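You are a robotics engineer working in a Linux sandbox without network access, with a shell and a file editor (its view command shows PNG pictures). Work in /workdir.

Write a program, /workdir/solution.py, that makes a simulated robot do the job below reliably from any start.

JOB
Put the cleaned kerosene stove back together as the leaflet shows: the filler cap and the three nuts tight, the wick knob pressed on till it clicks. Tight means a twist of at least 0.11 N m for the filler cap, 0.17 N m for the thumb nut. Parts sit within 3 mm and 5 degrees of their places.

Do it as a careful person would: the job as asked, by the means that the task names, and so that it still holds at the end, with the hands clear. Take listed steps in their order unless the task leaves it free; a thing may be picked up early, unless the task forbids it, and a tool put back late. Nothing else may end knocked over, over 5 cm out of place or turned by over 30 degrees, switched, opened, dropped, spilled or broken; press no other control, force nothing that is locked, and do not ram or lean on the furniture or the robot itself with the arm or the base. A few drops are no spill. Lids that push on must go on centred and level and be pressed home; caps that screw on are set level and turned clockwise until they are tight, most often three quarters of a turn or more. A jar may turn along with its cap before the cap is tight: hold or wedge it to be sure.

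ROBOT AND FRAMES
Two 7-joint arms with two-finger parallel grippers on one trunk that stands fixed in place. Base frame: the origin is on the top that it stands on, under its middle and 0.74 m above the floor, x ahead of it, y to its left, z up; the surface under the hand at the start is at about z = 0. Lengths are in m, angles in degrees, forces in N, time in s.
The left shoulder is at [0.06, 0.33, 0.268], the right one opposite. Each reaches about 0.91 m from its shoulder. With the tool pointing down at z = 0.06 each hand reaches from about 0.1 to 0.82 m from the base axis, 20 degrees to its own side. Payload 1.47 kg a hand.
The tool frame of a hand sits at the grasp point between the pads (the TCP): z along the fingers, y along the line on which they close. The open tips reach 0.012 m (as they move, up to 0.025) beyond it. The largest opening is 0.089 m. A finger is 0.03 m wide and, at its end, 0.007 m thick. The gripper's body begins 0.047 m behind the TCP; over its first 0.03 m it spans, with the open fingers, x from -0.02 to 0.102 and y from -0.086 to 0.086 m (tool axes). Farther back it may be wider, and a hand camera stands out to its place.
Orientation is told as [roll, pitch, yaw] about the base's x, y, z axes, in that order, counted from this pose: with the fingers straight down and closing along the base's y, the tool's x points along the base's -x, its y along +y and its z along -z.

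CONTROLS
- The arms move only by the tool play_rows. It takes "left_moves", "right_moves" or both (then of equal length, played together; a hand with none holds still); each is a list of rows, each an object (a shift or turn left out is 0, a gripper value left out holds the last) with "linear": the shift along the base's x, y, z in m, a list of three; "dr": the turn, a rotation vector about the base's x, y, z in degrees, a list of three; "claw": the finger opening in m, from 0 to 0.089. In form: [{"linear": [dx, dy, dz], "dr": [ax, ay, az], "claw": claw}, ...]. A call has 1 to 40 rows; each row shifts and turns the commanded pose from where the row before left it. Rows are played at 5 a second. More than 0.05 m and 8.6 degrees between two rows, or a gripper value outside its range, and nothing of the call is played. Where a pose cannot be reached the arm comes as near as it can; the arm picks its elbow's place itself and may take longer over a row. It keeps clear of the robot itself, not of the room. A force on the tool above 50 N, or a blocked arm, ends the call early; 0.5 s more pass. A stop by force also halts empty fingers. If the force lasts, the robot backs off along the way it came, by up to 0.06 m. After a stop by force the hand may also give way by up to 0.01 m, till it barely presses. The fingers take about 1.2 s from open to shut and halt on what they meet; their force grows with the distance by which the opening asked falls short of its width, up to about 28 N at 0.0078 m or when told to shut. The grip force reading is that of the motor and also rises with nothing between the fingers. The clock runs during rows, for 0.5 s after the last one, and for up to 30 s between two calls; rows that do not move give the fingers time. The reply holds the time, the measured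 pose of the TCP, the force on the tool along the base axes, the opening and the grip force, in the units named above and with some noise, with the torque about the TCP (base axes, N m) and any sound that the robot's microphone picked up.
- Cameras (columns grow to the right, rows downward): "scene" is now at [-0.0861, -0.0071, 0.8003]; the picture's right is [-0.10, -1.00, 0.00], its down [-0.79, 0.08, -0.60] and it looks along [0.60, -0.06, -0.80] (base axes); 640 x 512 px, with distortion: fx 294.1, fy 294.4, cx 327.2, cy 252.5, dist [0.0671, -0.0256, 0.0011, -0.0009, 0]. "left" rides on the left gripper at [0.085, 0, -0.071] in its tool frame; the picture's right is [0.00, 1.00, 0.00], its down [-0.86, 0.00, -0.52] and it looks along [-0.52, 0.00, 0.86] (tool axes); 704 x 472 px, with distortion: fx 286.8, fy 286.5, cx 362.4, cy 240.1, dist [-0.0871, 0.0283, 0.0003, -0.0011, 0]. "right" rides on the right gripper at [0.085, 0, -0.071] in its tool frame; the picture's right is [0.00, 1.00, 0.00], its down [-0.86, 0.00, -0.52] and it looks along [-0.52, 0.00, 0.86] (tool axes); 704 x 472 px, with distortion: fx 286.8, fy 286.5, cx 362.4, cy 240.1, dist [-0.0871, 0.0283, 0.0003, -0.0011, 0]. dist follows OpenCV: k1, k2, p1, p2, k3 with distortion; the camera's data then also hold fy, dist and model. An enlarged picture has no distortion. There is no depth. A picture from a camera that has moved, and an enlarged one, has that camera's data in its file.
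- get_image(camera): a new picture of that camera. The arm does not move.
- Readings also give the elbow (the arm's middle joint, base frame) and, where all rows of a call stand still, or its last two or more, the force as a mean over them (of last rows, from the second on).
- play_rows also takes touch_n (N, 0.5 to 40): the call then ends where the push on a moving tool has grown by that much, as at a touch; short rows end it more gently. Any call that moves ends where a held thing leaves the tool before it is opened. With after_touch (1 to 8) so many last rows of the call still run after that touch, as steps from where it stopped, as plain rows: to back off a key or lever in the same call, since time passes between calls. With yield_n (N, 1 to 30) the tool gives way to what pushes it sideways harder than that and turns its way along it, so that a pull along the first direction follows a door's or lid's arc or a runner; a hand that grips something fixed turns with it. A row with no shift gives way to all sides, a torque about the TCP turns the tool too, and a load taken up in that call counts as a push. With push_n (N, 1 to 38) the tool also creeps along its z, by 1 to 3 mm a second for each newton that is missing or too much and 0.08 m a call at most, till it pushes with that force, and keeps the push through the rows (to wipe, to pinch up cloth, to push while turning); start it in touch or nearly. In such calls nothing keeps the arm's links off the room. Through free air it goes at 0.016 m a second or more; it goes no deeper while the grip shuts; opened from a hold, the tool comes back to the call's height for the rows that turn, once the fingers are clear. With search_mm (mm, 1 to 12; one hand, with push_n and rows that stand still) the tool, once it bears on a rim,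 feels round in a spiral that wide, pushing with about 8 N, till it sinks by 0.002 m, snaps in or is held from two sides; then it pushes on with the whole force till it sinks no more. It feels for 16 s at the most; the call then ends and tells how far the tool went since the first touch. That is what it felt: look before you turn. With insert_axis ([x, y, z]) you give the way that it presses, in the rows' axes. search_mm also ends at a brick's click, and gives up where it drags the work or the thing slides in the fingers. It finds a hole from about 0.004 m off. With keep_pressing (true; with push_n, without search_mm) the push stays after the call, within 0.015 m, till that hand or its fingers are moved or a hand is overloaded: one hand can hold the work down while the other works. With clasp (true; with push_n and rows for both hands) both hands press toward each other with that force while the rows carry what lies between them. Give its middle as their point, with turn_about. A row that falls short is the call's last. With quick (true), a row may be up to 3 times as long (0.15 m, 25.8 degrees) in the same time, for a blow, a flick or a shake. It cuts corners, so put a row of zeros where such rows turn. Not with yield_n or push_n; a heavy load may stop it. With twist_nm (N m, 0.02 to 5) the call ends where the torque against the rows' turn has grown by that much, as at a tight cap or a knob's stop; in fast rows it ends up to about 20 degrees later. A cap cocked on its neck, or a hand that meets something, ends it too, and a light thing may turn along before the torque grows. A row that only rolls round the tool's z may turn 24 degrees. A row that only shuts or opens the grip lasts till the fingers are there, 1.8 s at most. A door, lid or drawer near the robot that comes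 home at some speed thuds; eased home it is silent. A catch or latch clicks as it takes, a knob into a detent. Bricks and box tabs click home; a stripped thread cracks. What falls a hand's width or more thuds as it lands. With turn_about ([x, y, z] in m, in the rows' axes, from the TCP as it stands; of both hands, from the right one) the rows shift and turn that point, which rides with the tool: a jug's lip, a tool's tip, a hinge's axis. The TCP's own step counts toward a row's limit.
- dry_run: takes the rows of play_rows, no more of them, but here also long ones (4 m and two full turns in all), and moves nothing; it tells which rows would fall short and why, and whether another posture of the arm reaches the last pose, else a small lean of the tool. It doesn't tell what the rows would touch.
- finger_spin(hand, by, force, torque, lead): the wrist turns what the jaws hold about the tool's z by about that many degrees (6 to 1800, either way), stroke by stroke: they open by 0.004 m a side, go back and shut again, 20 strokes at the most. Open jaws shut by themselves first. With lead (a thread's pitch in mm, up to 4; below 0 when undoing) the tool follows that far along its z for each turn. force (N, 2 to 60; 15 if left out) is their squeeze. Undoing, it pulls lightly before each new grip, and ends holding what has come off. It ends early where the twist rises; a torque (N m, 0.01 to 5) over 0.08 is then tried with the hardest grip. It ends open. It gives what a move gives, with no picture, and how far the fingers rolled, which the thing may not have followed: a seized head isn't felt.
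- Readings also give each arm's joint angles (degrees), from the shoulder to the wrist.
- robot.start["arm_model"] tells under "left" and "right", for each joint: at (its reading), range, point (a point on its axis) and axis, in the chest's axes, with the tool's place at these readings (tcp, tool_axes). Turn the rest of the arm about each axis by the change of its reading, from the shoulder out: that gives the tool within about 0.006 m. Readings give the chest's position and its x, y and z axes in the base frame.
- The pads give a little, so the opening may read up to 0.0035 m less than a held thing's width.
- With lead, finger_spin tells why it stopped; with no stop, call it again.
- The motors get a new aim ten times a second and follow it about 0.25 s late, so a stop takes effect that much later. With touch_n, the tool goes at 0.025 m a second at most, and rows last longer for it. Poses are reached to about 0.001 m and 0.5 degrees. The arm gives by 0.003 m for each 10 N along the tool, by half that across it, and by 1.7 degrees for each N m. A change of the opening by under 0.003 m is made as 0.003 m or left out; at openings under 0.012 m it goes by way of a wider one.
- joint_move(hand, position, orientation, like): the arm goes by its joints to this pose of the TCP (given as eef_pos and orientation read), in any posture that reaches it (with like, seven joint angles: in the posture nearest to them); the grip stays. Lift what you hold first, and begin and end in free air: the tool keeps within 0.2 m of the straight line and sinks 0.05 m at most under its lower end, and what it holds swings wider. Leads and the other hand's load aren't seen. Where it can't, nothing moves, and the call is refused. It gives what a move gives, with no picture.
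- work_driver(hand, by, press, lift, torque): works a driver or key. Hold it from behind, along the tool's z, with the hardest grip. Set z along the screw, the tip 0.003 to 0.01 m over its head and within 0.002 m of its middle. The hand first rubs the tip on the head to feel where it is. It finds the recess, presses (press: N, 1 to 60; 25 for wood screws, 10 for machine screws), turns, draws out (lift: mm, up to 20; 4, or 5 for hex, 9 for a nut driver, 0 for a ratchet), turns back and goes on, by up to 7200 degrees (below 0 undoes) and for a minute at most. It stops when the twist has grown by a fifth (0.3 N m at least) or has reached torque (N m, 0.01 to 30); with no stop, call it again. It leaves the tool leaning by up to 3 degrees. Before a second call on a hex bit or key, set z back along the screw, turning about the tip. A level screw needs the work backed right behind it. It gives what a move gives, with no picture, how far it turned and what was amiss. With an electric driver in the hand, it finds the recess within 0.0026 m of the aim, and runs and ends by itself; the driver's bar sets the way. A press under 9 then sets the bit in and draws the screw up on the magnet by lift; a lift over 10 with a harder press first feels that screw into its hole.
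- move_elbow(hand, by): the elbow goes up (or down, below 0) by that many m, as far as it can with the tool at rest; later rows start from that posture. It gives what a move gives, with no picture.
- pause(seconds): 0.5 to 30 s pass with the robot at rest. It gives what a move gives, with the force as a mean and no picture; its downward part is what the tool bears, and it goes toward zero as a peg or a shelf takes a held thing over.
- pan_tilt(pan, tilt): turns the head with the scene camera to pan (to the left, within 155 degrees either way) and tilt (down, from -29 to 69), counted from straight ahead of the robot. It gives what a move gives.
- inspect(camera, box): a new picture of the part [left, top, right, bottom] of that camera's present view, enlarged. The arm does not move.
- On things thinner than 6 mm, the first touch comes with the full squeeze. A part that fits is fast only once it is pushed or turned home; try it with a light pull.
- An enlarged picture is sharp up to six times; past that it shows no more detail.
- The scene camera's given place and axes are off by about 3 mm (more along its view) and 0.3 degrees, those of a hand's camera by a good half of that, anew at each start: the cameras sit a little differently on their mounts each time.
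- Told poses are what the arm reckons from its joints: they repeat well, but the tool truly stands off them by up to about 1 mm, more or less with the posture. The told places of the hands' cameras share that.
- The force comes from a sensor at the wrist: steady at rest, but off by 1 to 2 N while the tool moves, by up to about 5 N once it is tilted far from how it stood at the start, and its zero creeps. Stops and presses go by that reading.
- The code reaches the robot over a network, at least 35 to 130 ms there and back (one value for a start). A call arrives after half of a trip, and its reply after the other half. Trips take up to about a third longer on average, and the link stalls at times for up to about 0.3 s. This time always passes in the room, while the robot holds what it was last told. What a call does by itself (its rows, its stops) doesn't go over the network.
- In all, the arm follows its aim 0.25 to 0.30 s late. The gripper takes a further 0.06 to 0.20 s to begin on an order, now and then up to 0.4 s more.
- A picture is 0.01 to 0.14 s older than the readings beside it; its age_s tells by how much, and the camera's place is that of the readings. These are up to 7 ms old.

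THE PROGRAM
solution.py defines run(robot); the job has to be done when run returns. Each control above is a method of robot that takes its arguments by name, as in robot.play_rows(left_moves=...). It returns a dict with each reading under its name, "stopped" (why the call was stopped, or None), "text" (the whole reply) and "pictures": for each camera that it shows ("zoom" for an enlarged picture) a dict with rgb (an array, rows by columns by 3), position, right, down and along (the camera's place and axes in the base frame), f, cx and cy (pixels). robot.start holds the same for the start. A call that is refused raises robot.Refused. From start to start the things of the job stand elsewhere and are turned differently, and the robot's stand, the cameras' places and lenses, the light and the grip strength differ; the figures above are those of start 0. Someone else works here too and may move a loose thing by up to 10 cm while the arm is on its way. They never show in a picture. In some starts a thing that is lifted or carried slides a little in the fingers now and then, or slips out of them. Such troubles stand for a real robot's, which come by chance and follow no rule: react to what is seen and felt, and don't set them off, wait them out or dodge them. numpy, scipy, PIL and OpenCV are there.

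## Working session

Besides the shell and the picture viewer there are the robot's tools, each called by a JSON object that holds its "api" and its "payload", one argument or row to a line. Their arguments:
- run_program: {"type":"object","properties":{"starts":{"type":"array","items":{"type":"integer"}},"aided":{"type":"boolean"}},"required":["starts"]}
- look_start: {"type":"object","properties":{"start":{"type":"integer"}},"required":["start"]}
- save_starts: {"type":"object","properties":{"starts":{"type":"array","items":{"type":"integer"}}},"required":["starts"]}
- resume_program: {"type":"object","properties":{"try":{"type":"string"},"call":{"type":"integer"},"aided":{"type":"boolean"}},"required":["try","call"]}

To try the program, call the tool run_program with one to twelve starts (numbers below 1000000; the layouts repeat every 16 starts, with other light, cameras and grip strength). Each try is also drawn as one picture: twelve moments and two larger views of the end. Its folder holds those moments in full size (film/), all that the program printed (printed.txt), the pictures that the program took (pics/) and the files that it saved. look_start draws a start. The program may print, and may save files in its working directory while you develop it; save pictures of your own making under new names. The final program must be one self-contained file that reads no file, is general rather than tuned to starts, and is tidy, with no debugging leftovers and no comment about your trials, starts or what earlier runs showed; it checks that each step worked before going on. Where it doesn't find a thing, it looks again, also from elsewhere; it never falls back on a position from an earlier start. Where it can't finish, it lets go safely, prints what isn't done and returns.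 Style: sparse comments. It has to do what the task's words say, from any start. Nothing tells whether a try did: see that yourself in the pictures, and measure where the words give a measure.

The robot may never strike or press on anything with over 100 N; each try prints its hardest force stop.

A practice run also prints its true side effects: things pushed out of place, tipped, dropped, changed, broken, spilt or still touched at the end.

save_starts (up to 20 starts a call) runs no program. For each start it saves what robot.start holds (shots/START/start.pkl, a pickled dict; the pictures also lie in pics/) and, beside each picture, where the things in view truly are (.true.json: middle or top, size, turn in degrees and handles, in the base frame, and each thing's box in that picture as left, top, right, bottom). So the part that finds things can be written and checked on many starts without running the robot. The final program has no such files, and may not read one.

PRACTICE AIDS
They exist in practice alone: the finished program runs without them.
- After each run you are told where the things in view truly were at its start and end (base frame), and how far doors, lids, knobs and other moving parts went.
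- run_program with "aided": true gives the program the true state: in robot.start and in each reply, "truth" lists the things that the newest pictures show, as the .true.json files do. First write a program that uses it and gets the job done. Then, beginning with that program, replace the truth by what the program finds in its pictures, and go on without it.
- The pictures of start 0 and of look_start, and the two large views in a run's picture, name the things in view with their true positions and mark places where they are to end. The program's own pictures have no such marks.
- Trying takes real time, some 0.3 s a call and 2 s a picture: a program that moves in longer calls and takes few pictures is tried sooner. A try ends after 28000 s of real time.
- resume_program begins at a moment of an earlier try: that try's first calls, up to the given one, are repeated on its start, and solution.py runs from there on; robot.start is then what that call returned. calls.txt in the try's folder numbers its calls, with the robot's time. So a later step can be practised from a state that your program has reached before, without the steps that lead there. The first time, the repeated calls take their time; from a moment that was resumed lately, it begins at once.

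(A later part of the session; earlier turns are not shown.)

```bash
cd /workdir/dev; cat e_plan.py f_scene.py
```

```text
class Part:
    """A loose part. Jaws close across hold (mm, in the part's frame) and reach depth beyond it; entry is the
    height at which it meets what guides it, seat the one at which it ends."""

    def __init__(self, name, shape, tint, hold, depth, width, places, entry, seat, twist=0.0):
        self.name, self.shape, self.tint, self.places, self.twist = name, shape, tint, places, twist
        self.hold, self.depth, self.width, self.entry, self.seat = (np.array(v) * MM for v in (hold, depth, width, entry, seat))
        self.spins = np.arange(0, 360, 120 if shape is PLATE else 10)
        self.opening, self.release = self.width + 10 * MM, self.width + (4 if shape is CHIMNEY else 9) * MM
        self.at = self.place = self.last = None
        self.doubtful = self.done = self.clicked = False
        self.ghosts = []

    def grasps(self):
        """Costs and tool poses in the part's frame, the cheapest first."""
        back = self.depth - finger_tip(self.width)
        choices = itertools.product(range(-140, 141, 10), (0, 2, 4), (0, -5, 5), (0, 180)[:1 + self.hold[:2].any()])
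        grasps = [(abs(lean) / 15 + less / 3 + abs(aside) / 5,
                   pose(turn(Z, flip) @ turn(Y, lean) @ DOWN, self.hold) @ shift(aside * MM, 0, back - less * MM))
                  for lean, less, aside, flip in choices if abs(lean) > 90 or not aside]
        return sorted(grasps, key=lambda choice: choice[0])

    def lowest(self, T):
        return carry(T, self.shape.points)[:, 2].min()

    def stature(self, rot):
        return np.ptp(self.shape.points @ rot[2])

    def tidied(self, T):
        """The pose upright if it nearly is; a round part's x axis in the plane of its lean."""
        axis, middle = T[:3, 2], self.shape.middle(T)
        if self.shape is PLATE:
            return pose(swing(axis, Z) @ T[:3, :3], T[:3, 3]) if tilt(T) < 1.2 else T
        axis = -axis if self.shape in REVERSIBLE and axis[2] < 0 else axis
        return self.shape.posed(middle, turn(Z, bearing(axis)) @ turn(Y, angle(axis, Z) * (angle(axis, Z) > 3)))

    def lose(self, point):
        self.at, self.place, self.last = None, None, point


def make_parts():
    centre = [np.zeros(2)]
    return [Part("wick knob", KNOB, "dark", (0, 0, 10), 6, 26, [SPINDLE], 76, 64),
            Part("filler cap", CAP, "red", (0, 0, 9), 5, 30, [NECK], 73, 62, twist=0.11),
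            Part("wick ring", RING, "pale", (0, 0, 33), 12, 52, centre, 100, 60),
            Part("wick guide", GUIDE, "brass", (0, 0, 27), 11, 60, centre, 105, 60),
            Part("inner flame tube", INNER, "pale", (0, 0, 64.5), 12, 46, centre, 108, 100),
            Part("outer flame tube", OUTER, "dark", (0, 0, 54), 14, 60, centre, 105, 98),
            Part("chimney", CHIMNEY, "dark", (0, 50.2, 94), 12, 5.5, centre, 67, 60),
            *(Part("spacer post", POST, "pale", (0, 0, 90), 16, 16, RODS, 187, 60) for _ in RODS),
            Part("top plate", PLATE, "dark", (0, 70.75, 29), 16, 68.5, centre, 187, 172),
            *(Part("thumb nut", NUT, "brass", (0, 0, 9), 3.5, 25, RODS, 187, 176, twist=0.17) for _ in RODS)]


class Terrain:
    """The heights of known things on a 1 mm grid, widened by several margins."""
    CORNER, CELLS = np.array([0.0, -0.8]), np.array([900, 1600])

    def __init__(self, things):
        heights = np.zeros(self.CELLS, np.float32)
        for shape, T in things:
            points = carry(T, shape.skin())
            np.maximum.at(heights, self.cells(points), points[:, 2])
        self.maps = {}
        for margin in range(2, 17, 2):
            heights = self.maps[margin] = cv2.dilate(heights, cv2.getStructuringElement(cv2.MORPH_ELLIPSE, (5, 5)))

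    def cells(self, points):
        return tuple(np.moveaxis(np.clip(((points[..., :2] - self.CORNER) / MM + 0.5).astype(int), 0, self.CELLS - 1), -1, 0))

    def height(self, point):
        return self.maps[2][self.cells(point)]

    def headroom(self, poses, points, margins):
        """How far the points stay above everything, for each margin and pose."""
        poses = np.asarray(poses)
        points = points @ poses[:, :3, :3].transpose(0, 2, 1) + poses[:, None, :3, 3]
        cells = self.cells(points)
        return np.array([(points[..., 2] - self.maps[margin][cells]).min(1) for margin in margins])

    def crowding(self, poses, opening):
        """A cost for bringing the hand straight down to each of the poses; infinite where it would touch."""
        fingers, *rest = (shape.skin(6 * MM) for shape in gripper(round(opening / MM)))
        tight = np.vstack([self.headroom(poses, fingers, (2, 4)) < 1 * MM,
                           self.headroom(poses, np.vstack(rest), (4, 8, 16)) < np.c_[[3, 6, 12]] * MM])
        return np.where(tight, np.c_[[np.inf, 1.0, np.inf, 2.0, 0.7]], 0).sum(0)

    def costs(self, arm, part, T, grasp, opening, rise):
        """The cost of the grasp at each spin about the axis of the part at T, from up to rise above."""
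        poses = np.array([T @ spun(a) @ grasp for a in part.spins])
        cost = np.array([arm.effort(P, rise) if -P[2, 2] > np.cos(np.radians(52)) else np.inf for P in poses])
        able = np.isfinite(cost)
        if able.any():
            cost[able] += self.crowding(poses[able], opening)
        return cost


def strokes(cost):
    """For each spin, how many steps a clockwise turn can go on from there."""
    able = np.isfinite(cost)
    return np.array([np.argmin(np.r_[np.roll(able, -1 - i)[::-1], False]) - 1 for i in range(len(able))])


ABOVE = TANK.height + 0.022
SAFE, HIGH = 0.33, 0.40


class Scene:
    """Knows where everything is, and moves the hands about between it."""

    def __init__(self, robot):
        self.arms = left, right = Arm(robot, "left"), Arm(robot, "right")
        left.other, right.other = right, left
        self.parts, self.stove, self.bumps = make_parts(), TANK, []
        self.tank = self.leaflet = None

    def where(self, part):
        return part.at if part.place is None else self.tank @ part.place

    def on_stove(self, T):
        return gap(T[:3, 3], self.tank[:3, 3]) < TANK.radius

    def things(self, but=None):
        """The stove as far as it is built, then the other parts whose places are known."""
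        known = [(part.shape, self.where(part)) for part in self.parts if part is not but and not part.done]
        return [(shape, T) for shape, T in [(self.stove, self.tank), *known] if T is not None]

    def near(self, point, but=None):
        """What may hide something at the point."""
        return [(shape, T) for shape, T in self.things(but) if gap(T[:3, 3], point) < shape.radius + 0.2]

    def terrain(self):
        return Terrain([*self.things(), (LEAFLET, self.leaflet), *self.bumps])

    def seats(self, part):
        """The vacant places of a part, in the tank's frame."""
        taken = [other.place[:3, 3] for other in self.parts if other.shape is part.shape and other.place is not None]
        return [shift(*xy * MM, part.seat) for xy in part.places if all(gap(xy * MM, at) > 0.01 for at in taken)]

    def travel(self, arm, goal, claw=None):
        """Up, across and down to goal, no higher than it takes to stay well clear."""
        terrain, openings = self.terrain(), np.linspace(arm.opening, arm.opening if claw is None else claw, 3)
        points = [shape.skin(10 * MM) for opening in set(np.round(openings / MM)) for shape in gripper(opening)]
        points = np.vstack(points + ([carry(inv(arm.grasp), arm.part.shape.skin(6 * MM))] if arm.part else []))
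        lowest = max(arm.aim[2, 3], goal[2, 3])
        for height in np.arange(lowest, max(lowest, 0.45) + MM, 0.015):
            up, down = arm.ascent(arm.aim, height), arm.ascent(goal, height)[::-1]
            if terrain.headroom([up[-1], *arm.path(down[0], 0.015, 6, up[-1])], points, [16]).min() > 0.02:
                break
        if up[1:]:
            arm.go(*up[1:])
        arm.go(down[0], claw=claw)
        if down[1:]:
            arm.go(*down[1:])

    def stand_by(self, arm):
        """Takes an idle hand aside, to where its camera sees the stove."""
        at = np.array([0.42, 0.48 * arm.side, SAFE])
        goal = pose(turn(Z, bearing(self.tank[:3, 3] - at)) @ turn(Y, -35) @ DOWN, at)
        if np.linalg.norm(arm.aim[:3, 3] - at) > 0.01:
            self.travel(arm, goal, claw=OPEN)

    def circle(self, arm, point, half, height, back):
        """Enlarged pictures of a point from three sides, the hand that far above it and back from it."""
        views, terrain = [], self.terrain()
        points = np.vstack([shape.skin(10 * MM) for shape in gripper(round(OPEN / MM))])
        for winding in (90, 180, 270)[::1 if arm.winding(arm.aim) < 180 else -1]:
            T = upright(arm.outward(point) + winding, point + height * Z) @ shift(x=back)
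            while terrain.headroom([arm.within_reach(T)], points, [16]).min() < 0.03:
                T = raised(T, 0.02)
            self.travel(arm, arm.within_reach(T), claw=OPEN)
            views.append(arm.look(point, half))
        return views

    def find_tank(self, views, guess, distance, spin):
        """Looks for the tank within that distance and turn of a guess; returns whether it is there."""
        offsets = itertools.product(np.arange(-distance, distance + 0.01, 0.04), repeat=2)
        found = rank(views, self.stove, [shift(*xy) @ guess for xy in offsets], 0.025)[0][1]
        T = polish(views, self.stove, pose(guess[:3, :3], found[:3, 3] * [1, 1, 0]), freedom(10, 0, 0, 0))
        T = max((T @ spun(a) for a in range(-spin, spin, 3)), key=lambda T: support(views, self.stove, T)[1])
        T = polish(views, self.stove, T, SLIDING)
        share = support(views, self.stove, T)[0]
        print('   find_tank', T[:3, 3], bearing(T[:3, 0]), share)
        if share > (0.4 if self.tank is None else support(views, self.stove, self.tank)[0] + 0.05):
            self.tank = T
        return self.tank is T

    def calibrate(self, arm):
        """Measures the tank, and how the arm's camera sits."""
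        views = self.circle(arm, self.tank[:3, 3] + 0.09 * Z, 0.13, 0.16, 0)
        if support(views, TANK, polish(views, TANK, self.tank, SLIDING))[0] < 0.3:
            self.find_tank(views[-1:], self.tank, 0.12, 60)
            views = self.circle(arm, self.tank[:3, 3] + 0.09 * Z, 0.13, 0.16, 0)
        T = polish(views, TANK, self.tank, SLIDING, coarsest=40, sway=freedom(4, 4, 0.4, 0.4))
        self.tank = max((T @ spun(a) for a in (0, 120, 240)), key=lambda T: support(views, TANK, T)[1])
        print('calib', arm.name, arm.mount * 1e3, support(views, TANK, self.tank)[0], self.tank[:3, 3], bearing(self.tank[:3, 0]))

    def fit(self, part, views, middle):
        """The pose of a part whose middle is about known, and its support."""
        shape, others = part.shape, self.near(middle, part)
        rots = [turn(Z, a) for a in range(0, 120, 6)] if shape is PLATE else sphere(15, 90 if shape in REVERSIBLE else 180)
        T, share = search(views, shape, [shape.posed(middle, rot) for rot in rots], 0.008 + 0.2 * shape.size,
                          freedom(10, 10, 15, 10 * (shape is PLATE)), others, 8)
        return part.tidied(T), share

    def study(self, part):
        """Makes sure of a part's pose from three sides."""
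        middle = part.shape.middle(part.at)
        arm = self.arms[int(middle[1] < 0)]
        self.stand_by(arm.other)
        T, share = self.fit(part, self.circle(arm, middle, 1.3 * part.shape.size + 0.01, 0.08 + part.shape.size, 0.05), middle)
        print('   study', middle, round(tilt(part.at)), '->', part.shape.middle(T), round(tilt(T), 1), round(share, 2))
        if share < 0.35:
            part.ghosts.append(middle)
            part.lose(middle)
            raise Retry("it is no longer there")
        part.at, part.doubtful = T, False

    def confirm(self, part, arm):
        """Checks from close by that the part still lies where it was seen, and refines its pose."""
        middle = part.shape.middle(part.at)
        views, others = [arm.look(middle, 1.4 * part.shape.size + 0.005)], self.near(middle, part)
        spin = 5 * (part.shape is PLATE)
        T = polish(views, part.shape, part.at, freedom(3, 1, 0, spin) if tilt(part.at) < 0.01 else freedom(2, 2, 1, spin), others)
        if support(views, part.shape, T, others)[0] < 0.3:
            part.lose(middle)
            raise Retry("it is no longer there")
        part.at = T

    def track(self, arm):
        """Measures the stove again, as it slides easily."""
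        views, others = [arm.look(self.tank[:3, 3] + 0.1 * Z, 0.14)], self.near(self.tank[:3, 3])[1:]
        if arm.part:
            others.append((arm.part.shape, arm.pose @ inv(arm.grasp)))
        T = polish(views, self.stove, self.tank, freedom(5, 0, 0, 2), others, coarsest=40)
        if support(views, self.stove, T, others)[0] < 0.22 and self.find_tank([arm.look(), arm.other.look()], self.tank, 0.12, 60):
            raise Retry("the tank has moved")
        self.tank = T
        return views[0]

    def sight(self, arm, target):
        """Measures the stove, and the part in the hand over its target, from two sides."""
        part, shape, wide = arm.part, arm.part.shape, self.track(arm)
        held = arm.pose @ inv(arm.grasp)
        points = np.vstack([carry(held, shape.points), target])
        centre = (points.min(0) + points.max(0)) / 2
        half = np.linalg.norm(points - centre, axis=1).max()
        own, side = arm.look(shape.middle(held), 1.2 * shape.size + 0.015), arm.other.look(centre, half + 0.04)
        stove = self.near(target)
        others = [*stove[1:], (shape, held)]
        self.tank = polish([wide, own], self.stove, self.tank, freedom(2, 0, 0, 1), others, coarsest=100)
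        side.mount = side.mount.copy()
        polish([side], self.stove, self.tank, FIXED, others, coarsest=100, sway=freedom(3, 0, 0, 0))
        lever = part.hold[2] * np.array([0.08, 0.02, 0, 0, 0, 0])
        sigma = np.r_[3 * MM, 1.5 * MM, 3 * MM, np.radians([1.0, 4.0, 2 * (shape is PLATE)]) + 1e-9] + lever
        T = polish([own, side], shape, held, sigma, stove)
        if support([own], shape, T, stove)[0] < 0.35:
            turned = [held @ pose(turn(Y, a), part.hold) @ pose(at=-part.hold) for a in range(-48, 49, 6)]
            wider = polish([own, side], shape, rank([own, side], shape, turned, 0.012, stove)[0][1], 3 * sigma, stove)
            T = max(T, wider, key=lambda T: support([own, side], shape, T, stove)[0])
        arm.grasp = inv(T) @ arm.pose
        if angle(T[:3, 2], held[:3, 2]) > 12:
            raise Retry("it has turned in the fingers")

    def sits(self, part, place, views, least, above=0.0):
        """Whether the views show the part in that place on the stove, or up to so far above it."""
        seat = self.tank @ place
        others = self.near(seat[:3, 3], part)
        T = polish(views, part.shape, raised(seat, above / 2), freedom(3, 6, 5, 0), others)
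        off, share = part.shape.middle(T) - part.shape.middle(seat), support(views, part.shape, T, others)[0]
        print('   sits', off * 1e3, round(tilt(T), 1), round(share, 2), round(colour_share(views, part.shape, T, part.tint, others), 2))
        return share > least and np.hypot(*off[:2]) < 3.5 * MM and -4 * MM < off[2] < above + 3.5 * MM and tilt(T) < 5

    def close_ups(self, part, place, arm):
        """Pictures of a place on the stove from all round."""
        middle, half = part.shape.middle(self.tank @ place), 1.2 * part.shape.size + 0.02
        self.stand_by(arm.other)
        views = self.circle(arm, middle, half, ABOVE + 0.04 - middle[2], 0.02)
        self.track(arm)
        return views

    def examine(self, part, arm):
        """Checks that the part sits in its place, from more sides if in doubt."""
        middle = part.shape.middle(self.where(part))
        views = [a.look(middle, 1.2 * part.shape.size + 0.02) for a in (arm, arm.other)]
        return self.sits(part, part.place, views, 0.4) or self.sits(part, part.place, self.close_ups(part, part.place, arm), 0.33)
```

```bash
cd /workdir/dev; cat g_find.py b_shapes.py
```

```text
CELL = 4 * MM
GRID = np.stack(np.meshgrid(np.arange(0.1, 0.8, CELL), np.arange(-0.7, 0.7, CELL), [0], indexing="ij"), -1)[:, :, 0]
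LYING = [turn(Z, a) @ turn(Y, 90) for a in range(0, 180, 20)]
WORK = np.array([0.53, 0.0, 0.0])
LIKELY, SURE = 0.38, 0.56


def from_above(view, image):
    """An image of the view as a map of the table top."""
    uv = view.project(GRID)
    return lookup(image, uv) * view.inside(uv)


def table_colour(view):
    uv = view.project(GRID[50:135])
    colours = lookup(view.log, uv)[view.inside(uv)]
    r, g, b = colours.T
    wood = (r - g > 0.02) & (r - g < 0.25) & (g - b > 0.08)
    colours = colours[wood] if wood.mean() > 0.05 else colours
    return np.median(colours[colours.mean(1) >= np.percentile(colours.mean(1), 40)], 0)


def leaflet_foot(views):
    """The pose of the middle of the leaflet's lower edge."""
    paper = sum(from_above(view, view.tint("paper")) for view in views)
    window, fits = GRID[:121, :121] - GRID[60, 60], []
    for yaw in range(-45, 46):
        x, y, _ = np.moveaxis(window @ turn(Z, yaw), -1, 0)
        kernel = (np.abs(x) < 0.02) * (np.abs(y) < 0.232) * np.where((x < 0) & (np.abs(y) < 0.212), 1.0, -1.0)
        score = cv2.filter2D(paper, -1, kernel)
        fits.append((score.max(), pose(turn(Z, yaw), GRID[np.unravel_index(score.argmax(), score.shape)])))
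    return max(fits, key=lambda fit: fit[0])[1]


class Finder(Scene):
    """Looks for the things on the table."""

    def __init__(self, robot):
        super().__init__(robot)
        self.bare, self.top = np.zeros(GRID.shape[:2], bool), None

    def overview(self, arm):
        view = arm.look()
        view.table = arm.table = table_colour(view)
        return view

    def survey(self):
        for arm in self.arms:
            arm.go(arm.ascent(arm.aim, SAFE)[-1])
        for dx in (0, -0.06, 0.05):
            for arm in self.arms:
                arm.go(upright(180 + 90 * arm.side, WORK + [dx, 0.2 * arm.side, HIGH]), claw=OPEN)
            views = [self.overview(arm) for arm in self.arms]
            self.leaflet = leaflet_foot(views)
            if self.find_tank(views, shift(*WORK), 0.2, 180):
                break
        else:
            raise GiveUp("the tank is nowhere to be seen")
        self.stand_by(self.arms[1])
        scans = []
        for arm in self.arms:
            self.calibrate(arm)
            scans.append(self.scan(arm, WORK + 0.315 * arm.side * Y))
        for shape in sorted({part.shape for part in self.parts}, key=lambda shape: -shape.size):
            self.identify([part for part in self.parts if part.shape is shape], scans)
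        for part in self.parts:
            self.find(part)

    def scan(self, arm, centre, height=HIGH):
        """Two views down on the table round a point, from opposite sides."""
        views = []
        for way in (-arm.side, arm.side):
            self.travel(arm, arm.within_reach(upright(180 + 90 * way, centre + [0, 0.13 * way, height])), claw=OPEN)
            views.append(self.overview(arm))
            rough = cv2.dilate(views[-1].edge_maps().max(0), np.ones((3, 3)))
            self.bare |= from_above(views[-1], views[-1].tint("wood") * (rough < 0.62)) > 0.5
        labels, _ = ndimage.label(ndimage.binary_opening(self.bare))
        self.top = cv2.convexHull(GRID[labels == np.bincount(labels[labels > 0]).argmax()][:, :2].astype(np.float32))
        return arm, views, centre

    def taken(self, part, T):
        """Whether a thing that is known already accounts for a part seen at T."""
        known = [(other.shape, self.where(other)) for other in self.parts if other is not part]
        return any(np.linalg.norm(shape.middle(P) - part.shape.middle(T)) < 0.7 * min(shape.size, part.shape.size)
                   and (shape is part.shape or not self.on_stove(P)) for shape, P in known if P is not None)

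    def possible(self, part, point):
        """Whether a part can be at a point: on the table, or on the stove if it was lost over it."""
        if self.on_stove(pose(at=point)):
            return part.last is not None and gap(part.last, self.tank[:3, 3]) < 0.2
        x, y, _ = carry(inv(self.leaflet), point)
        return (x > 0 or abs(y) > 0.21) and cv2.pointPolygonTest(self.top, tuple(point[:2]), True) > -0.02

    def seeds(self, part, scans, rots):
        """Rough poses at which the part may lie, the likeliest first, with the scans that show them."""
        def mask(view):
            return cv2.dilate(view.tint(part.tint) * (1 - view.silhouette(known)), np.ones((5, 5)))

        known = [(LEAFLET, self.leaflet), *((shape, T) for shape, T in self.things(part) if not self.on_stove(T))]
        terrain, ranked, seeds = self.terrain(), [], []
        for scan in scans:
            _, views, centre = scan
            cells = [centre + [x, y, 0] for x in np.arange(-0.23, 0.22, 0.04) for y in np.arange(-0.3, 0.33, 0.04)]
            cells = [cell + Z * terrain.height(cell) * self.on_stove(pose(at=cell)) for cell in cells if self.possible(part, cell)]
            guesses = [part.shape.posed(cell + Z * (part.stature(rot) / 2 + 5 * MM), rot) for cell in cells for rot in rots]
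            if guesses:
                ranked += [(*item, scan) for item in rank(views, part.shape, guesses, 0.024, [(self.stove, self.tank)], mask)]
        for _, T, scan in sorted(ranked, key=lambda item: -item[0])[:200]:
            middle = part.shape.middle(T)
            apart = all(gap(middle, part.shape.middle(other)) > max(part.shape.radius, 0.02) for other, _ in seeds)
            if apart and self.possible(part, middle) and not self.taken(part, T):
                seeds.append((T, scan))
        return seeds

    def identify(self, parts, scans):
        """Gives parts of one kind the best of the poses that an enlarged picture bears out."""
        part, fits = parts[0], []
        for rots in ([np.eye(3)], LYING)[:1 if part.shape is PLATE else 2]:
            for seed, (arm, views, _) in self.seeds(part, scans, rots)[:len(parts) + 4]:
                middle, low = part.shape.middle(seed), min(part.shape.radius, part.shape.height / 2)
                middle = views[1].at_height(views[1].project(middle), max(middle[2], low))
                views, others = [arm.look(middle, 1.5 * part.shape.size + 0.015), views[0]], self.near(middle, part)
                T, share = self.fit(part, views, middle)
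                firm = firmness(views[0], part.shape, T, others)
                tinted = colour_share(views, part.shape, T, part.tint, others)
                print('   cand', part.name, views[0].n, middle, '->', part.shape.middle(T), round(tilt(T)), round(share, 2), round(firm, 2), round(tinted, 2), round(part.lowest(T), 3))
                share = (2 * share + firm) / 3
                share -= max(0.45 - tinted, 0) + 0.2 * any(gap(part.shape.middle(T), ghost) < 0.02 for ghost in part.ghosts)
                if share > LIKELY and self.possible(part, part.shape.middle(T)) and -0.015 < part.lowest(T) < 0.03 + 0.18 * self.on_stove(T):
                    fits.append((share, T))
                if self.assign(parts, fits) > SURE:
                    return

    def assign(self, parts, fits):
        """Hands out the best fits; returns the support of the poorest that was needed."""
        for part in parts:
            part.at, part.doubtful = None, True
        waiting = list(parts)
        for share, T in sorted(fits, key=lambda fit: -fit[0]):
            if not self.taken(waiting[0], T):
                part = waiting.pop(0)
                part.at, part.doubtful = T, share < SURE or tilt(T) > 0.01
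                if not waiting:
                    return share
        return 0

    def find(self, part):
        """Looks for a part whose place is not known, first near where it was last seen."""
        last = WORK if part.last is None else part.last * [1, 1, 0]
        sides = sorted((WORK + 0.315 * side * Y for side in (1, -1)), key=lambda centre: gap(centre, last))
        near = np.clip(last, [0.45, -0.35, 0], [0.58, 0.35, 0])
        for centre, height in ((near, HIGH), (sides[0] - 0.06 * X, 0.35), (WORK, 0.37), (sides[1], 0.35), (sides[0] + 0.04 * X, 0.3)):
            if part.at is None:
                arm = self.arms[int(centre[1] < 0)]
                self.stand_by(arm.other)
                self.identify([part], [self.scan(arm, centre, height)])
        return part.at is not None

    def free_spots(self, part):
        """Upright poses on bare table, clear of everything, the roomiest first."""
        terrain = self.terrain()
        clear = self.bare & (terrain.maps[16][terrain.cells(GRID)] < MM) & (GRID[..., 0] > 0.3) & (np.abs(GRID[..., 1]) < 0.6)
        room = np.minimum(ndimage.distance_transform_edt(ndimage.binary_closing(clear)) * CELL, part.shape.size + 0.04)
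        score, spots = np.where(room > part.shape.radius + 5 * MM, room - 0.03 * np.linalg.norm(GRID - WORK, axis=2), -1), []
        while len(spots) < 8 and score.max() > -1:
            spots.append(pose(at=GRID[np.unravel_index(score.argmax(), score.shape)]))
            score[np.linalg.norm(GRID - spots[-1][:3, 3], axis=2) < 0.08] = -1
        return spots


def tube(inner, outer, height, beads=()):
    return [(inner, 0), *((outer, z) for z in (0, *beads, height)), (inner, height), (inner, 0)]


def peg(radius, foot, top, chamfer):
    return [(radius, foot), (radius, top - chamfer), (radius - chamfer, top), (0, top)]


def polar(radius, degrees):
    return radius * heading(degrees)[:2]


RODS = [polar(88, a) for a in (30, 150, 270)]
NECK, SPINDLE = polar(84, 90), polar(84, 210)
TANK = Shape([(0, 0, [(110, 0), (110, 51.5), (103, 60), (0, 60)]),
              (0, 0, [(49.3, 60), (49.3, 65.2), (47.5, 67), (43.7, 67), (43.7, 60)]),
              (0, 0, peg(21.5, 60, 100, 2)), (0, 0, peg(16.35, 100, 108, 1.5)),
              (*NECK, [(11.4, 60), (11.4, 72), (10.3, 73.2), (8.9, 73.2), (0, 73.2)]),
              (*SPINDLE, [(7, 60), (7, 64), (0, 64)]), (*SPINDLE, peg(3, 64, 76, 1)),
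              *((*rod, [(3, 60), (3, 172), (2.9, 172), (2.9, 185.6), (2, 187), (0, 187)]) for rod in RODS)])
PLATE = Shape([(0, 0, tube(56, 109.8, 4)), *((*rod, [(3.6, 4), (3.6, 3.9)]) for rod in RODS)],
              [(a, (r0, -2, z0), (r1, 2, 34)) for a in (90, 210, 330) for r0, r1, z0 in ((36.5, 64, 25), (64, 105, 4))])
KNOB = Shape([(0, 0, [(0, 12), (3.1, 12), (3.1, 0), (12.7, 0), (12.7, 16.6), (11.4, 17.9), (0, 17.9)])])
CAP = Shape([(0, 0, [(0, 13), (12, 13), (12, 0), (15.2, 0), (15.2, 15.7), (0, 15.7)])])
RING = Shape([(0, 0, [(22, 0), (26, 0), (26, 43.8), (24.9, 45), (22, 45), (22, 0)])])
GUIDE = Shape([(0, 0, tube(26.45, 30, 38))])
INNER = Shape([(0, 0, [(0, 63), (17, 63), (17, 0), (20, 0), (20, 63)]), (0, 0, [(20, 63), (23, 63), (23, 66), (0, 70)])])
OUTER = Shape([(0, 0, tube(26.5, 30, 68))])
CHIMNEY = Shape([(0, 0, tube(49.7, 52.9, 106, (18, 88)))])
POST = Shape([(0, 0, tube(3.5, 8, 112))])
NUT = Shape([(0, 0, [(3.3, 0), (7.25, 0), (7.25, 4)]), (0, 0, [(7.25, 4), (12.5, 4), (12.5, 14), (3.3, 14), (3.3, 0)])])
REVERSIBLE = GUIDE, OUTER, CHIMNEY, POST
LEAFLET = Shape(boxes=[(0, (-195, -212, 30 * k), (-15 * k, 212, 30 * k + 30)) for k in range(9)])


def finger_tip(opening):
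    """How far the fingertips reach beyond the TCP at this opening."""
    return float(np.interp(opening / MM, [4, 20, 35, 55, 70, 89], [24.8, 25.3, 24.7, 22.5, 19.5, 12.4])) * MM


@functools.lru_cache(None)
def gripper(opening_mm):
    """The fingers, the body and the camera of a hand, in the tool's frame."""
    half, tip, wide = opening_mm / 2, finger_tip(opening_mm * MM) / MM, 65 + opening_mm / 4

    def pair(*blocks):
        return [(yaw, (-x, y0, z0), (x, y1, z1)) for yaw in (0, 180) for x, y0, y1, z0, z1 in blocks]

    fingers = pair((12.5, half, half + 7, tip - 2, tip), (15, half, half + 7, tip - 39, tip - 2),
                   (8, half + 7, half + 13, tip - 39, tip - 8), (13, half, half + 17, tip - 52, tip - 39))
    body = pair((14, half + 10, half + 38, tip - 66, tip - 48), (16, 40, wide, -110, tip - 64), (20, 0, 55, -90, -47),
                (37, 0, 55, -160, -90), (48, 0, 48, -300, -160))
    camera = [(0, (20, -25, -105), (102, 25, -58)), (0, (-58, -18, -130), (-35, 18, -85))]
    return Shape(boxes=fingers), Shape(boxes=body), Shape(boxes=camera)


def fingertips(opening):
    half, tip = opening / MM / 2, finger_tip(opening) / MM
    return Shape(boxes=[(yaw, (-12, half + 2, tip - 1), (12, half + 7, tip)) for yaw in (0, 180)])
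```

```bash
cd /workdir/dev; cat a_geom.py c_vision.py
```

```text
"""Reassembles the kerosene stove in the leaflet's order."""
import copy
import functools
import itertools
import re

import cv2
import numpy as np
from scipy import ndimage
from scipy.spatial.transform import Rotation

MM = 0.001
X, Y, Z = np.eye(3)
DOWN = np.diag([-1.0, 1.0, -1.0])


def unit(v):
    return v / (np.linalg.norm(v, axis=-1, keepdims=True) + 1e-12)


def pose(rot=np.eye(3), at=(0, 0, 0)):
    T = np.eye(4)
    T[:3, :3], T[:3, 3] = rot, at
    return T


def shift(x=0.0, y=0.0, z=0.0):
    return pose(at=(x, y, z))


def turn(axis, degrees):
    return Rotation.from_rotvec(np.asarray(axis, float) * np.radians(degrees)).as_matrix()


def spun(degrees):
    return pose(turn(Z, degrees))


def raised(T, height):
    return shift(z=height) @ T


def nudge(v):
    return pose(Rotation.from_rotvec(v[3:]).as_matrix(), v[:3])


def inv(T):
    return pose(T[:3, :3].T, -T[:3, :3].T @ T[:3, 3])


def carry(T, points):
    return np.asarray(points) @ T[:3, :3].T + T[:3, 3]


def angle(a, b):
    return np.degrees(np.arccos(np.clip(unit(a) @ unit(b), -1, 1)))


def swing(a, b):
    """Smallest rotation that takes direction a to direction b."""
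    axis = np.cross(a, b)
    if np.linalg.norm(axis) < 1e-9:
        axis = np.cross(a, X if abs(a[0]) < 0.9 else Y)
    return turn(unit(axis), angle(a, b))


def heading(degrees):
    return turn(Z, degrees) @ X


def bearing(v):
    return np.degrees(np.arctan2(v[1], v[0]))


def tilt(T):
    return angle(T[:3, 2], Z)


def gap(a, b):
    return float(np.hypot(*(a[:2] - b[:2])))


class Shape:
    """Turned profiles (x, y, [(r, z), ...]) and boxes (yaw, low, high), given in mm."""

    def __init__(self, turned=(), boxes=()):
        self.given, self.cones, self.skins, points, along = (turned, boxes), [], {}, [], []
        for x, y, profile in turned:
            centre, profile = np.array([x, y]) * MM, np.array(profile, float) * MM
            self.cones += [(*centre, *a, *(b - a)) for a, b in zip(profile, profile[1:])]
            for r, z in dict.fromkeys(map(tuple, profile[profile[:, 0] > 0])):
                a = np.linspace(0, 2 * np.pi, 96 if r > 0.04 else 48 if r > 0.005 else 16, endpoint=False)
                points.append(np.c_[centre + r * np.c_[np.cos(a), np.sin(a)], a * 0 + z])
                along.append(np.c_[-np.sin(a), np.cos(a), a * 0] * r * a[1])
        self.cones = np.array(self.cones).reshape(-1, 6)
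        self.boxes = [(turn(Z, yaw), np.array(low) * MM, np.array(high) * MM) for yaw, low, high in boxes]
        for rot, low, high in self.boxes:
            for k, corner in np.ndindex(3, 4):
                pick = np.roll([0, corner % 2, corner // 2], k)
                steps = np.linspace(0.1, 0.9, 6)[:, None] * np.eye(3)[k]
                points.append((low + (pick + steps) * (high - low)) @ rot.T)
                along.append(np.tile(rot[:, k] * (high - low)[k] / 6, (6, 1)))
        self.points, self.along = np.vstack(points), np.vstack(along)
        self.radius, self.height = np.hypot(*self.points[:, :2].T).max(), self.points[:, 2].max()
        self.size = np.hypot(self.radius, self.height / 2)

    def joined(self, other, at):
        """This shape with another one standing upright at a point of it."""
        (x, y, z), (turned, boxes) = at / MM, other.given
        return Shape([*self.given[0], *((x + u, y + v, np.add(profile, [0, z])) for u, v, profile in turned)],
                     [*self.given[1], *((yaw, low + z * Z, high + z * Z) for yaw, low, high in boxes)])

    def middle(self, T):
        return carry(T, Z * self.height / 2)

    def posed(self, middle, rot):
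        return pose(rot, middle) @ shift(z=-self.height / 2)

    def edges(self, eye):
        """Points and tangents of all rims, and of the walls' outlines as seen from eye."""
        walls = self.cones[(np.abs(self.cones[:, 5]) > 3.5 * MM) & (np.abs(self.cones[:, 4]) < 1e-6)]
        offset = eye[:2] - walls[:, :2]
        spread = np.arccos(np.minimum(walls[:, 2] / np.hypot(*offset.T), 1))
        a = np.arctan2(offset[:, 1], offset[:, 0])[:, None] + np.outer(spread, [-1, 1])
        sides = np.empty((len(walls), 2, 12, 3))
        sides[..., 0] = (walls[:, :1] + walls[:, 2:3] * np.cos(a))[..., None]
        sides[..., 1] = (walls[:, 1:2] + walls[:, 2:3] * np.sin(a))[..., None]
        sides[..., 2] = (walls[:, 3:4] + walls[:, 5:6] * np.linspace(0.08, 0.92, 12))[:, None]
        upward = np.outer(np.repeat(walls[:, 5] / 12, 24), Z)
        return np.vstack([self.points, sides.reshape(-1, 3)]), np.vstack([self.along, upward])

    def hides(self, eye, points, slack=0.3 * MM):
        """Which of the points lie behind this shape as seen from eye."""
        ray = points - eye
        ray = np.where(np.abs(ray) < 1e-7, 1e-7, ray)
        end = 1 - slack / np.linalg.norm(ray, axis=1, keepdims=True)
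        x, y, r, z, dr, dz = self.cones.T
        t0, dt = (z - eye[2]) / ray[:, 2:], dz / ray[:, 2:]
        ax, ay = eye[0] - x + ray[:, :1] * t0, eye[1] - y + ray[:, 1:2] * t0
        bx, by = ray[:, :1] * dt, ray[:, 1:2] * dt
        a, b, c = bx * bx + by * by - dr * dr + 1e-18, ax * bx + ay * by - r * dr, ax * ax + ay * ay - r * r
        square = b * b - a * c
        hidden = np.zeros(len(points), bool)
        for sign in (-1, 1):
            s = (-b + sign * np.sqrt(np.maximum(square, 0))) / a
            t = t0 + s * dt
            hidden |= ((square > 0) & (s >= 0) & (s <= 1) & (t > 0) & (t < end)).any(1)
        for rot, low, high in self.boxes:
            step = ray @ rot
            step = np.where(np.abs(step) < 1e-9, 1e-9, step)
            t = np.sort([(low - eye @ rot) / step, (high - eye @ rot) / step], axis=0)
            enter, leave = t[0].max(1), t[1].min(1)
            hidden |= (leave - enter > 1e-4) & (leave > 0) & (enter < end[:, 0])
        return hidden

    def skin(self, spacing=2 * MM):
        """Points all over the surface."""
        def steps(length):
            return np.linspace(0, 1, int(np.ceil(length / spacing)) + 1)

        if spacing not in self.skins:
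            points = []
            for x, y, r, z, dr, dz in self.cones:
                for s in steps(np.hypot(dr, dz)):
                    a = 2 * np.pi * steps(2 * np.pi * (r + s * dr))
                    points.append(np.c_[np.cos(a), np.sin(a), 0 * a] * (r + s * dr) + [x, y, z + s * dz])
            for rot, low, high in self.boxes:
                grid = np.stack(np.meshgrid(*map(steps, high - low)), -1).reshape(-1, 3)
                points.append((low + grid[((grid == 0) | (grid == 1)).any(1)] * (high - low)) @ rot.T)
            self.skins[spacing] = np.vstack(points)
        return self.skins[spacing]


EDGE = 0.03
FINEST = 4 / MM


def least(*values):
    return np.minimum.reduce(values)


TINTS = {"red": lambda light, red, blue: least(red - 0.25, blue + 0.12) * 6,
         "brass": lambda light, red, blue: least(-blue - 0.17, 0.5 * -blue - red + 0.03) * 8,
         "dark": lambda light, red, blue: least((-light - 0.35) * 4, (red + 0.3) * 8, (0.12 - red) * 10, (blue + 0.04) * 10),
         "pale": lambda light, red, blue: least((light + 0.6) * 4, (red + 0.3) * 8, (0.08 - red) * 10, blue * 15),
         "wood": lambda light, red, blue: least((light + 0.45) * 5, (0.07 - abs(red)) * 20, (0.1 - abs(blue)) * 15),
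         "paper": lambda light, red, blue: (blue - 0.1) * 10}


def lookup(image, uv):
    uv = np.asarray(uv, np.float32)
    return cv2.remap(image, uv[..., 0], uv[..., 1], cv2.INTER_LINEAR, borderMode=cv2.BORDER_REPLICATE)


class View:
    """An undistorted picture; mount is its camera's calibration, shared by all its pictures."""

    def __init__(self, picture, mount, hands=(), table=None):
        axes = Rotation.from_matrix(np.c_[picture["right"], picture["down"], picture["along"]])
        self.told, self.mount, self.hands = pose(axes.as_matrix(), picture["position"]), mount, list(hands)
        self.table = table
        self.show(picture["rgb"], picture["f"], np.array([picture["cx"], picture["cy"]]))

    def show(self, rgb, f, centre):
        self.rgb, self.f, self.centre = rgb, f, centre
        self.log = cv2.GaussianBlur(np.log(rgb.astype(np.float32) + 25), (0, 0), 0.7)

    @property
    def camera(self):
        return self.told @ nudge(self.mount)

    def project(self, points):
        q = carry(inv(self.camera), points)
        return self.centre + self.f * q[..., :2] / np.maximum(q[..., 2:], 0.01)

    def ray(self, uv):
        uv = (np.asarray(uv, float) - self.centre) / self.f
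        return unit(np.concatenate([uv, np.ones_like(uv[..., :1])], -1) @ self.camera[:3, :3].T)

    def at_height(self, uv, z):
        eye, ray = self.camera[:3, 3], self.ray(uv)
        return eye + ray * (z - eye[2]) / np.minimum(ray[..., 2:], -1e-3)

    def scale(self, point):
        return self.f / max(carry(inv(self.camera), point)[2], 0.03)

    def inside(self, uv, margin=3):
        return ((uv > margin) & (uv < np.array(self.rgb.shape[1::-1]) - margin)).all(-1)

    def covered(self, points, others=()):
        hidden = ~self.inside(self.project(points))
        eye = self.camera[:3, 3]
        for shape, T in [*self.hands, *others]:
            hidden |= shape.hides(carry(inv(T), eye), carry(inv(T), points))
        return hidden

    def around(self, point, half, scale):
        """The square round a point, thinned to at most scale pixels a metre; None if out of sight."""
        here, uv = self.scale(point), self.project(point)
        low, high = np.clip(uv + np.c_[[-1.4, 1.4]] * half * here, 0, self.rgb.shape[1::-1]).astype(int)
        k = min(1.0, scale / here)
        if min(high - low) * k < 9:
            return None
        rgb = cv2.resize(self.rgb[low[1]:high[1], low[0]:high[0]], None, fx=k, fy=k, interpolation=cv2.INTER_AREA)
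        part = copy.copy(self)
        part.show(rgb, self.f * k, (self.centre - low + 0.5) * k - 0.5)
        return part

    def tint(self, name):
        """How well each pixel fits a tint, from 0 to 1; colours count from that of the table."""
        r, g, b = np.moveaxis(self.log - self.table, -1, 0)
        return np.clip(0.5 + TINTS[name]((r + g + b) / 3, r - g, b - g), 0, 1).astype(np.float32)

    def silhouette(self, things):
        mask = np.zeros(self.rgb.shape[:2], np.uint8)
        for shape, T in things:
            uv = self.project(carry(T, shape.skin(5 * MM)))
            mask[tuple(uv[self.inside(uv, 0)].astype(int).T[::-1])] = 1
        return cv2.morphologyEx(mask, cv2.MORPH_CLOSE, np.ones((9, 9)))

    def edge_maps(self):
        """Edge strength from 0 to 1 for eight directions of the normal."""
        gy, gx = np.gradient(self.log, axis=(0, 1))
        across = np.array([np.linalg.norm(gx * np.cos(a) + gy * np.sin(a), axis=2) for a in np.arange(8) * np.pi / 8])
        clean = np.maximum(across - 1.5 * np.roll(across, 4, axis=0), 0)
        clean = np.maximum(clean - 0.5 * ndimage.gaussian_filter(clean, (0, 2, 2)), 0)
        return (clean / (clean + 0.7 * EDGE)).astype(np.float32)


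class Outline:
    """The edges of a posed shape that a view should show, and how they move with the pose."""

    def __init__(self, view, shape, T, others=()):
        self.view = view
        rel = inv(view.camera) @ T
        eye = inv(rel)[:3, 3]
        points, along = shape.edges(eye)
        facing = np.flatnonzero(~shape.hides(eye, points))
        self.index = facing[~view.covered(carry(T, points[facing]), others)]
        self.share = len(self.index) / max(len(facing), 1)
        points, along = points[self.index], along[self.index] @ rel[:3, :3].T
        q = carry(rel, points)
        flat = q[:, :2] / q[:, 2:]
        self.uv = view.centre + view.f * flat
        step = along[:, :2] - flat * along[:, 2:]
        self.length, self.tangent = np.linalg.norm(step, axis=1), unit(step)
        self.normal = self.tangent[:, ::-1] * [-1, 1]
        pull = np.c_[self.normal, -(self.normal * flat).sum(1)] * view.f / q[:, 2:]
        local = pull @ rel[:3, :3]
        self.by_pose = np.c_[local, np.cross(points, local)]
        self.by_mount = -np.c_[pull, np.cross(q, pull)]

    def match(self, reach):
        """Offset in pixels to the likeliest edge near each point, and its weight from 0 to 1."""
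        if not len(self.uv):
            return np.zeros(0), np.zeros(0)
        span = int(reach) + 2
        line = self.uv[:, None] + np.arange(-span - 2, span + 3)[:, None] * self.normal[:, None]
        colour = sum(lookup(self.view.log, line + k * self.tangent[:, None]) for k in (-2, 0, 2)) / 3
        slope = np.linalg.norm(colour[:, 2:] - colour[:, :-2], axis=2) / 2
        before, here, after = slope[:, :-2], slope[:, 1:-1], slope[:, 2:]
        offset = np.arange(-span, span + 1) + (before - after) / np.minimum(2 * (before - 2 * here + after), -1e-9)
        weight = ((here > before) & (here >= after)) * here ** 2 / (here ** 2 + EDGE ** 2)
        best = np.arange(len(line)), np.argmax(weight * np.exp(-2 * np.minimum(np.abs(offset) / reach, 9) ** 2), 1)
        found = np.abs(offset[best]) < reach
        return np.where(found, offset[best], 0), weight[best] * found

    def sweep(self, maps, reach):
        """Edge score for every shift of the outline by up to reach pixels; maps are padded by reach."""
        direction = np.round(np.arctan2(self.normal[:, 1], self.normal[:, 0]) * 8 / np.pi).astype(int) % 8
        u, v = np.round(self.uv).astype(int).T
        windows = np.lib.stride_tricks.sliding_window_view(maps, (2 * reach + 1,) * 2, axis=(1, 2))
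        return np.tensordot(self.length.astype(np.float32), windows[direction, v, u], 1) - 0.2 * self.length.sum()


def freedom(side, along, lean, spin):
    """Standard deviations of a pose: mm across and along its axis, degrees of lean and spin."""
    return np.array([side * MM, side * MM, along * MM, *np.radians([lean, lean, spin])]) + 1e-9


FIXED, LOOSE, SLIDING = freedom(0, 0, 0, 0), freedom(10, 10, 15, 0), freedom(10, 0, 0, 5)


def thinned(views, shape, T, pixels, half=1.6):
    parts = (view.around(shape.middle(T), half * shape.size, pixels / shape.size) for view in views)
    return [part for part in parts if part is not None]


def polish(views, shape, T, sigma=LOOSE, others=(), coarsest=28, sway=FIXED):
    """Fits a pose to the edges, from coarse pictures to fine ones; and the camera's mount, as far as sway allows."""
    drift, prior, finest = np.zeros(12), np.r_[sigma, sway] ** -2, shape.size * FINEST
    for pixels in np.geomspace(coarsest, finest, 1 + int(np.log2(finest / coarsest) + 0.5)):
        scaled = thinned(views, shape, T, pixels)
        for reach in (4, 3, 2) if scaled else ():
            rows, offsets, weights = [], [], []
            for view in scaled:
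                outline = Outline(view, shape, T, others)
                offset, weight = outline.match(reach)
                noise = np.hypot(0.4, 0.2 * MM * view.scale(shape.middle(T)))
                rows.append(np.c_[outline.by_pose, outline.by_mount])
                offsets.append(offset)
                weights.append(weight * 40 / max(len(weight), 100) / noise ** 2)
            J, offset, weight, x = np.vstack(rows), np.concatenate(offsets), np.concatenate(weights), np.zeros(12)
            for _ in range(5):
                w = weight / (1 + ((offset - J @ x) / (0.3 * reach)) ** 2)
                x = np.linalg.solve(J.T @ (J * w[:, None]) + np.diag(prior), J.T @ (w * offset) - prior * drift)
            T, drift = T @ nudge(x[:6]), drift + x
            views[0].mount += x[6:]
    return T


def evidence(views, shape, T, others):
    """The normals and lengths of the expected edges, and how clearly each is shown."""
    rows = [np.zeros((0, 4))]
    for view in thinned(views, shape, T, shape.size * FINEST):
        outline = Outline(view, shape, T, others)
        offset, weight = outline.match(2.5)
        rows.append(np.c_[outline.normal, outline.length, weight * np.exp(-(offset / 1.5) ** 2)])
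    rows = np.vstack(rows)
    return rows[:, :2], rows[:, 2], rows[:, 3]


def support(views, shape, T, others=()):
    """The share of the expected edges that the views show, and the length of edge that this explains."""
    _, length, shown = evidence(views, shape, T, others)
    return length @ shown / max(length.sum(), shape.size), length @ (shown - 0.3)


def firmness(view, shape, T, others=()):
    """The support in the direction that has least of it, which tells a rod from a mere line."""
    normal, length, shown = evidence([view], shape, T, others)
    expected = normal.T * length @ normal + 0.05 * shape.size * np.eye(2)
    return np.linalg.eigvals(np.linalg.solve(expected, normal.T * (length * shown) @ normal)).real.min()


def sphere(step, limit=180):
    """Directions about step degrees apart, up to limit degrees from the vertical."""
    return [turn(Z, around) @ turn(Y, lean)
            for lean in np.arange(0, limit + 1, step)
            for around in np.linspace(0, 360, max(1, round(360 * np.sin(np.radians(lean)) / step)), endpoint=False)]


def crossing(rays, near, weight=0.02):
    """The point nearest to some (eye, direction) rays, drawn a little toward near."""
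    forms = [np.eye(3) - np.outer(d, d) for _, d in rays]
    return np.linalg.solve(sum(forms) + weight * np.eye(3), sum(F @ e for F, (e, _) in zip(forms, rays)) + weight * near)


def rank(views, shape, guesses, doubt, others=(), mask=lambda view: 1):
    """The guesses, each moved sideways by up to doubt onto the edges within the mask, the best first."""
    middles = np.array([shape.middle(T) for T in guesses])
    centre = middles.mean(0)
    spread = np.linalg.norm(middles - centre, axis=1).max()
    coarse = thinned(views, shape, shape.posed(centre, np.eye(3)), 26, 1.3 + (doubt + spread) / shape.size)
    reaches = [max(2, int(doubt * view.scale(centre))) for view in coarse]
    maps = [np.pad(view.edge_maps() * mask(view), ((0, 0), (r, r), (r, r))) for view, r in zip(coarse, reaches)]
    ranked = []
    for T, middle in zip(guesses, middles):
        total, rays = 0.0, []
        for view, edge_map, reach in zip(coarse, maps, reaches):
            score = Outline(view, shape, T, others).sweep(edge_map, reach)
            v, u = np.unravel_index(np.argmax(score), score.shape)
            if score[v, u] > 0:
                total += score[v, u] * view.f / view.scale(middle)
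                rays.append((view.camera[:3, 3], view.ray(view.project(middle) + [u - reach, v - reach])))
        ranked.append((total, shape.posed(crossing(rays, middle), T[:3, :3])))
    return sorted(ranked, key=lambda item: -item[0])


def search(views, shape, guesses, doubt, sigma=LOOSE, others=(), keep=6):
    """The best pose that can be had from the guesses, with its support."""
    fits = [polish(views, shape, T, sigma, others) for _, T in rank(views, shape, guesses, doubt, others)[:keep]]
    (share, _), T = max(((support(views, shape, T, others), T) for T in fits), key=lambda item: item[0][1])
    return T, share


def colour_share(views, shape, T, tint, others=()):
    """How much of the visible surface has the tint."""
    skin, values = shape.skin(shape.size / 6), [np.zeros(1)]
    for view in thinned(views, shape, T, 40):
        points = carry(T, skin[~shape.hides(carry(inv(T), view.camera[:3, 3]), skin)])
        points = points[~view.covered(points, others)]
        if len(points):
            values.append(lookup(view.tint(tint), view.project(points)[None])[0])
    return np.concatenate(values).mean()
```

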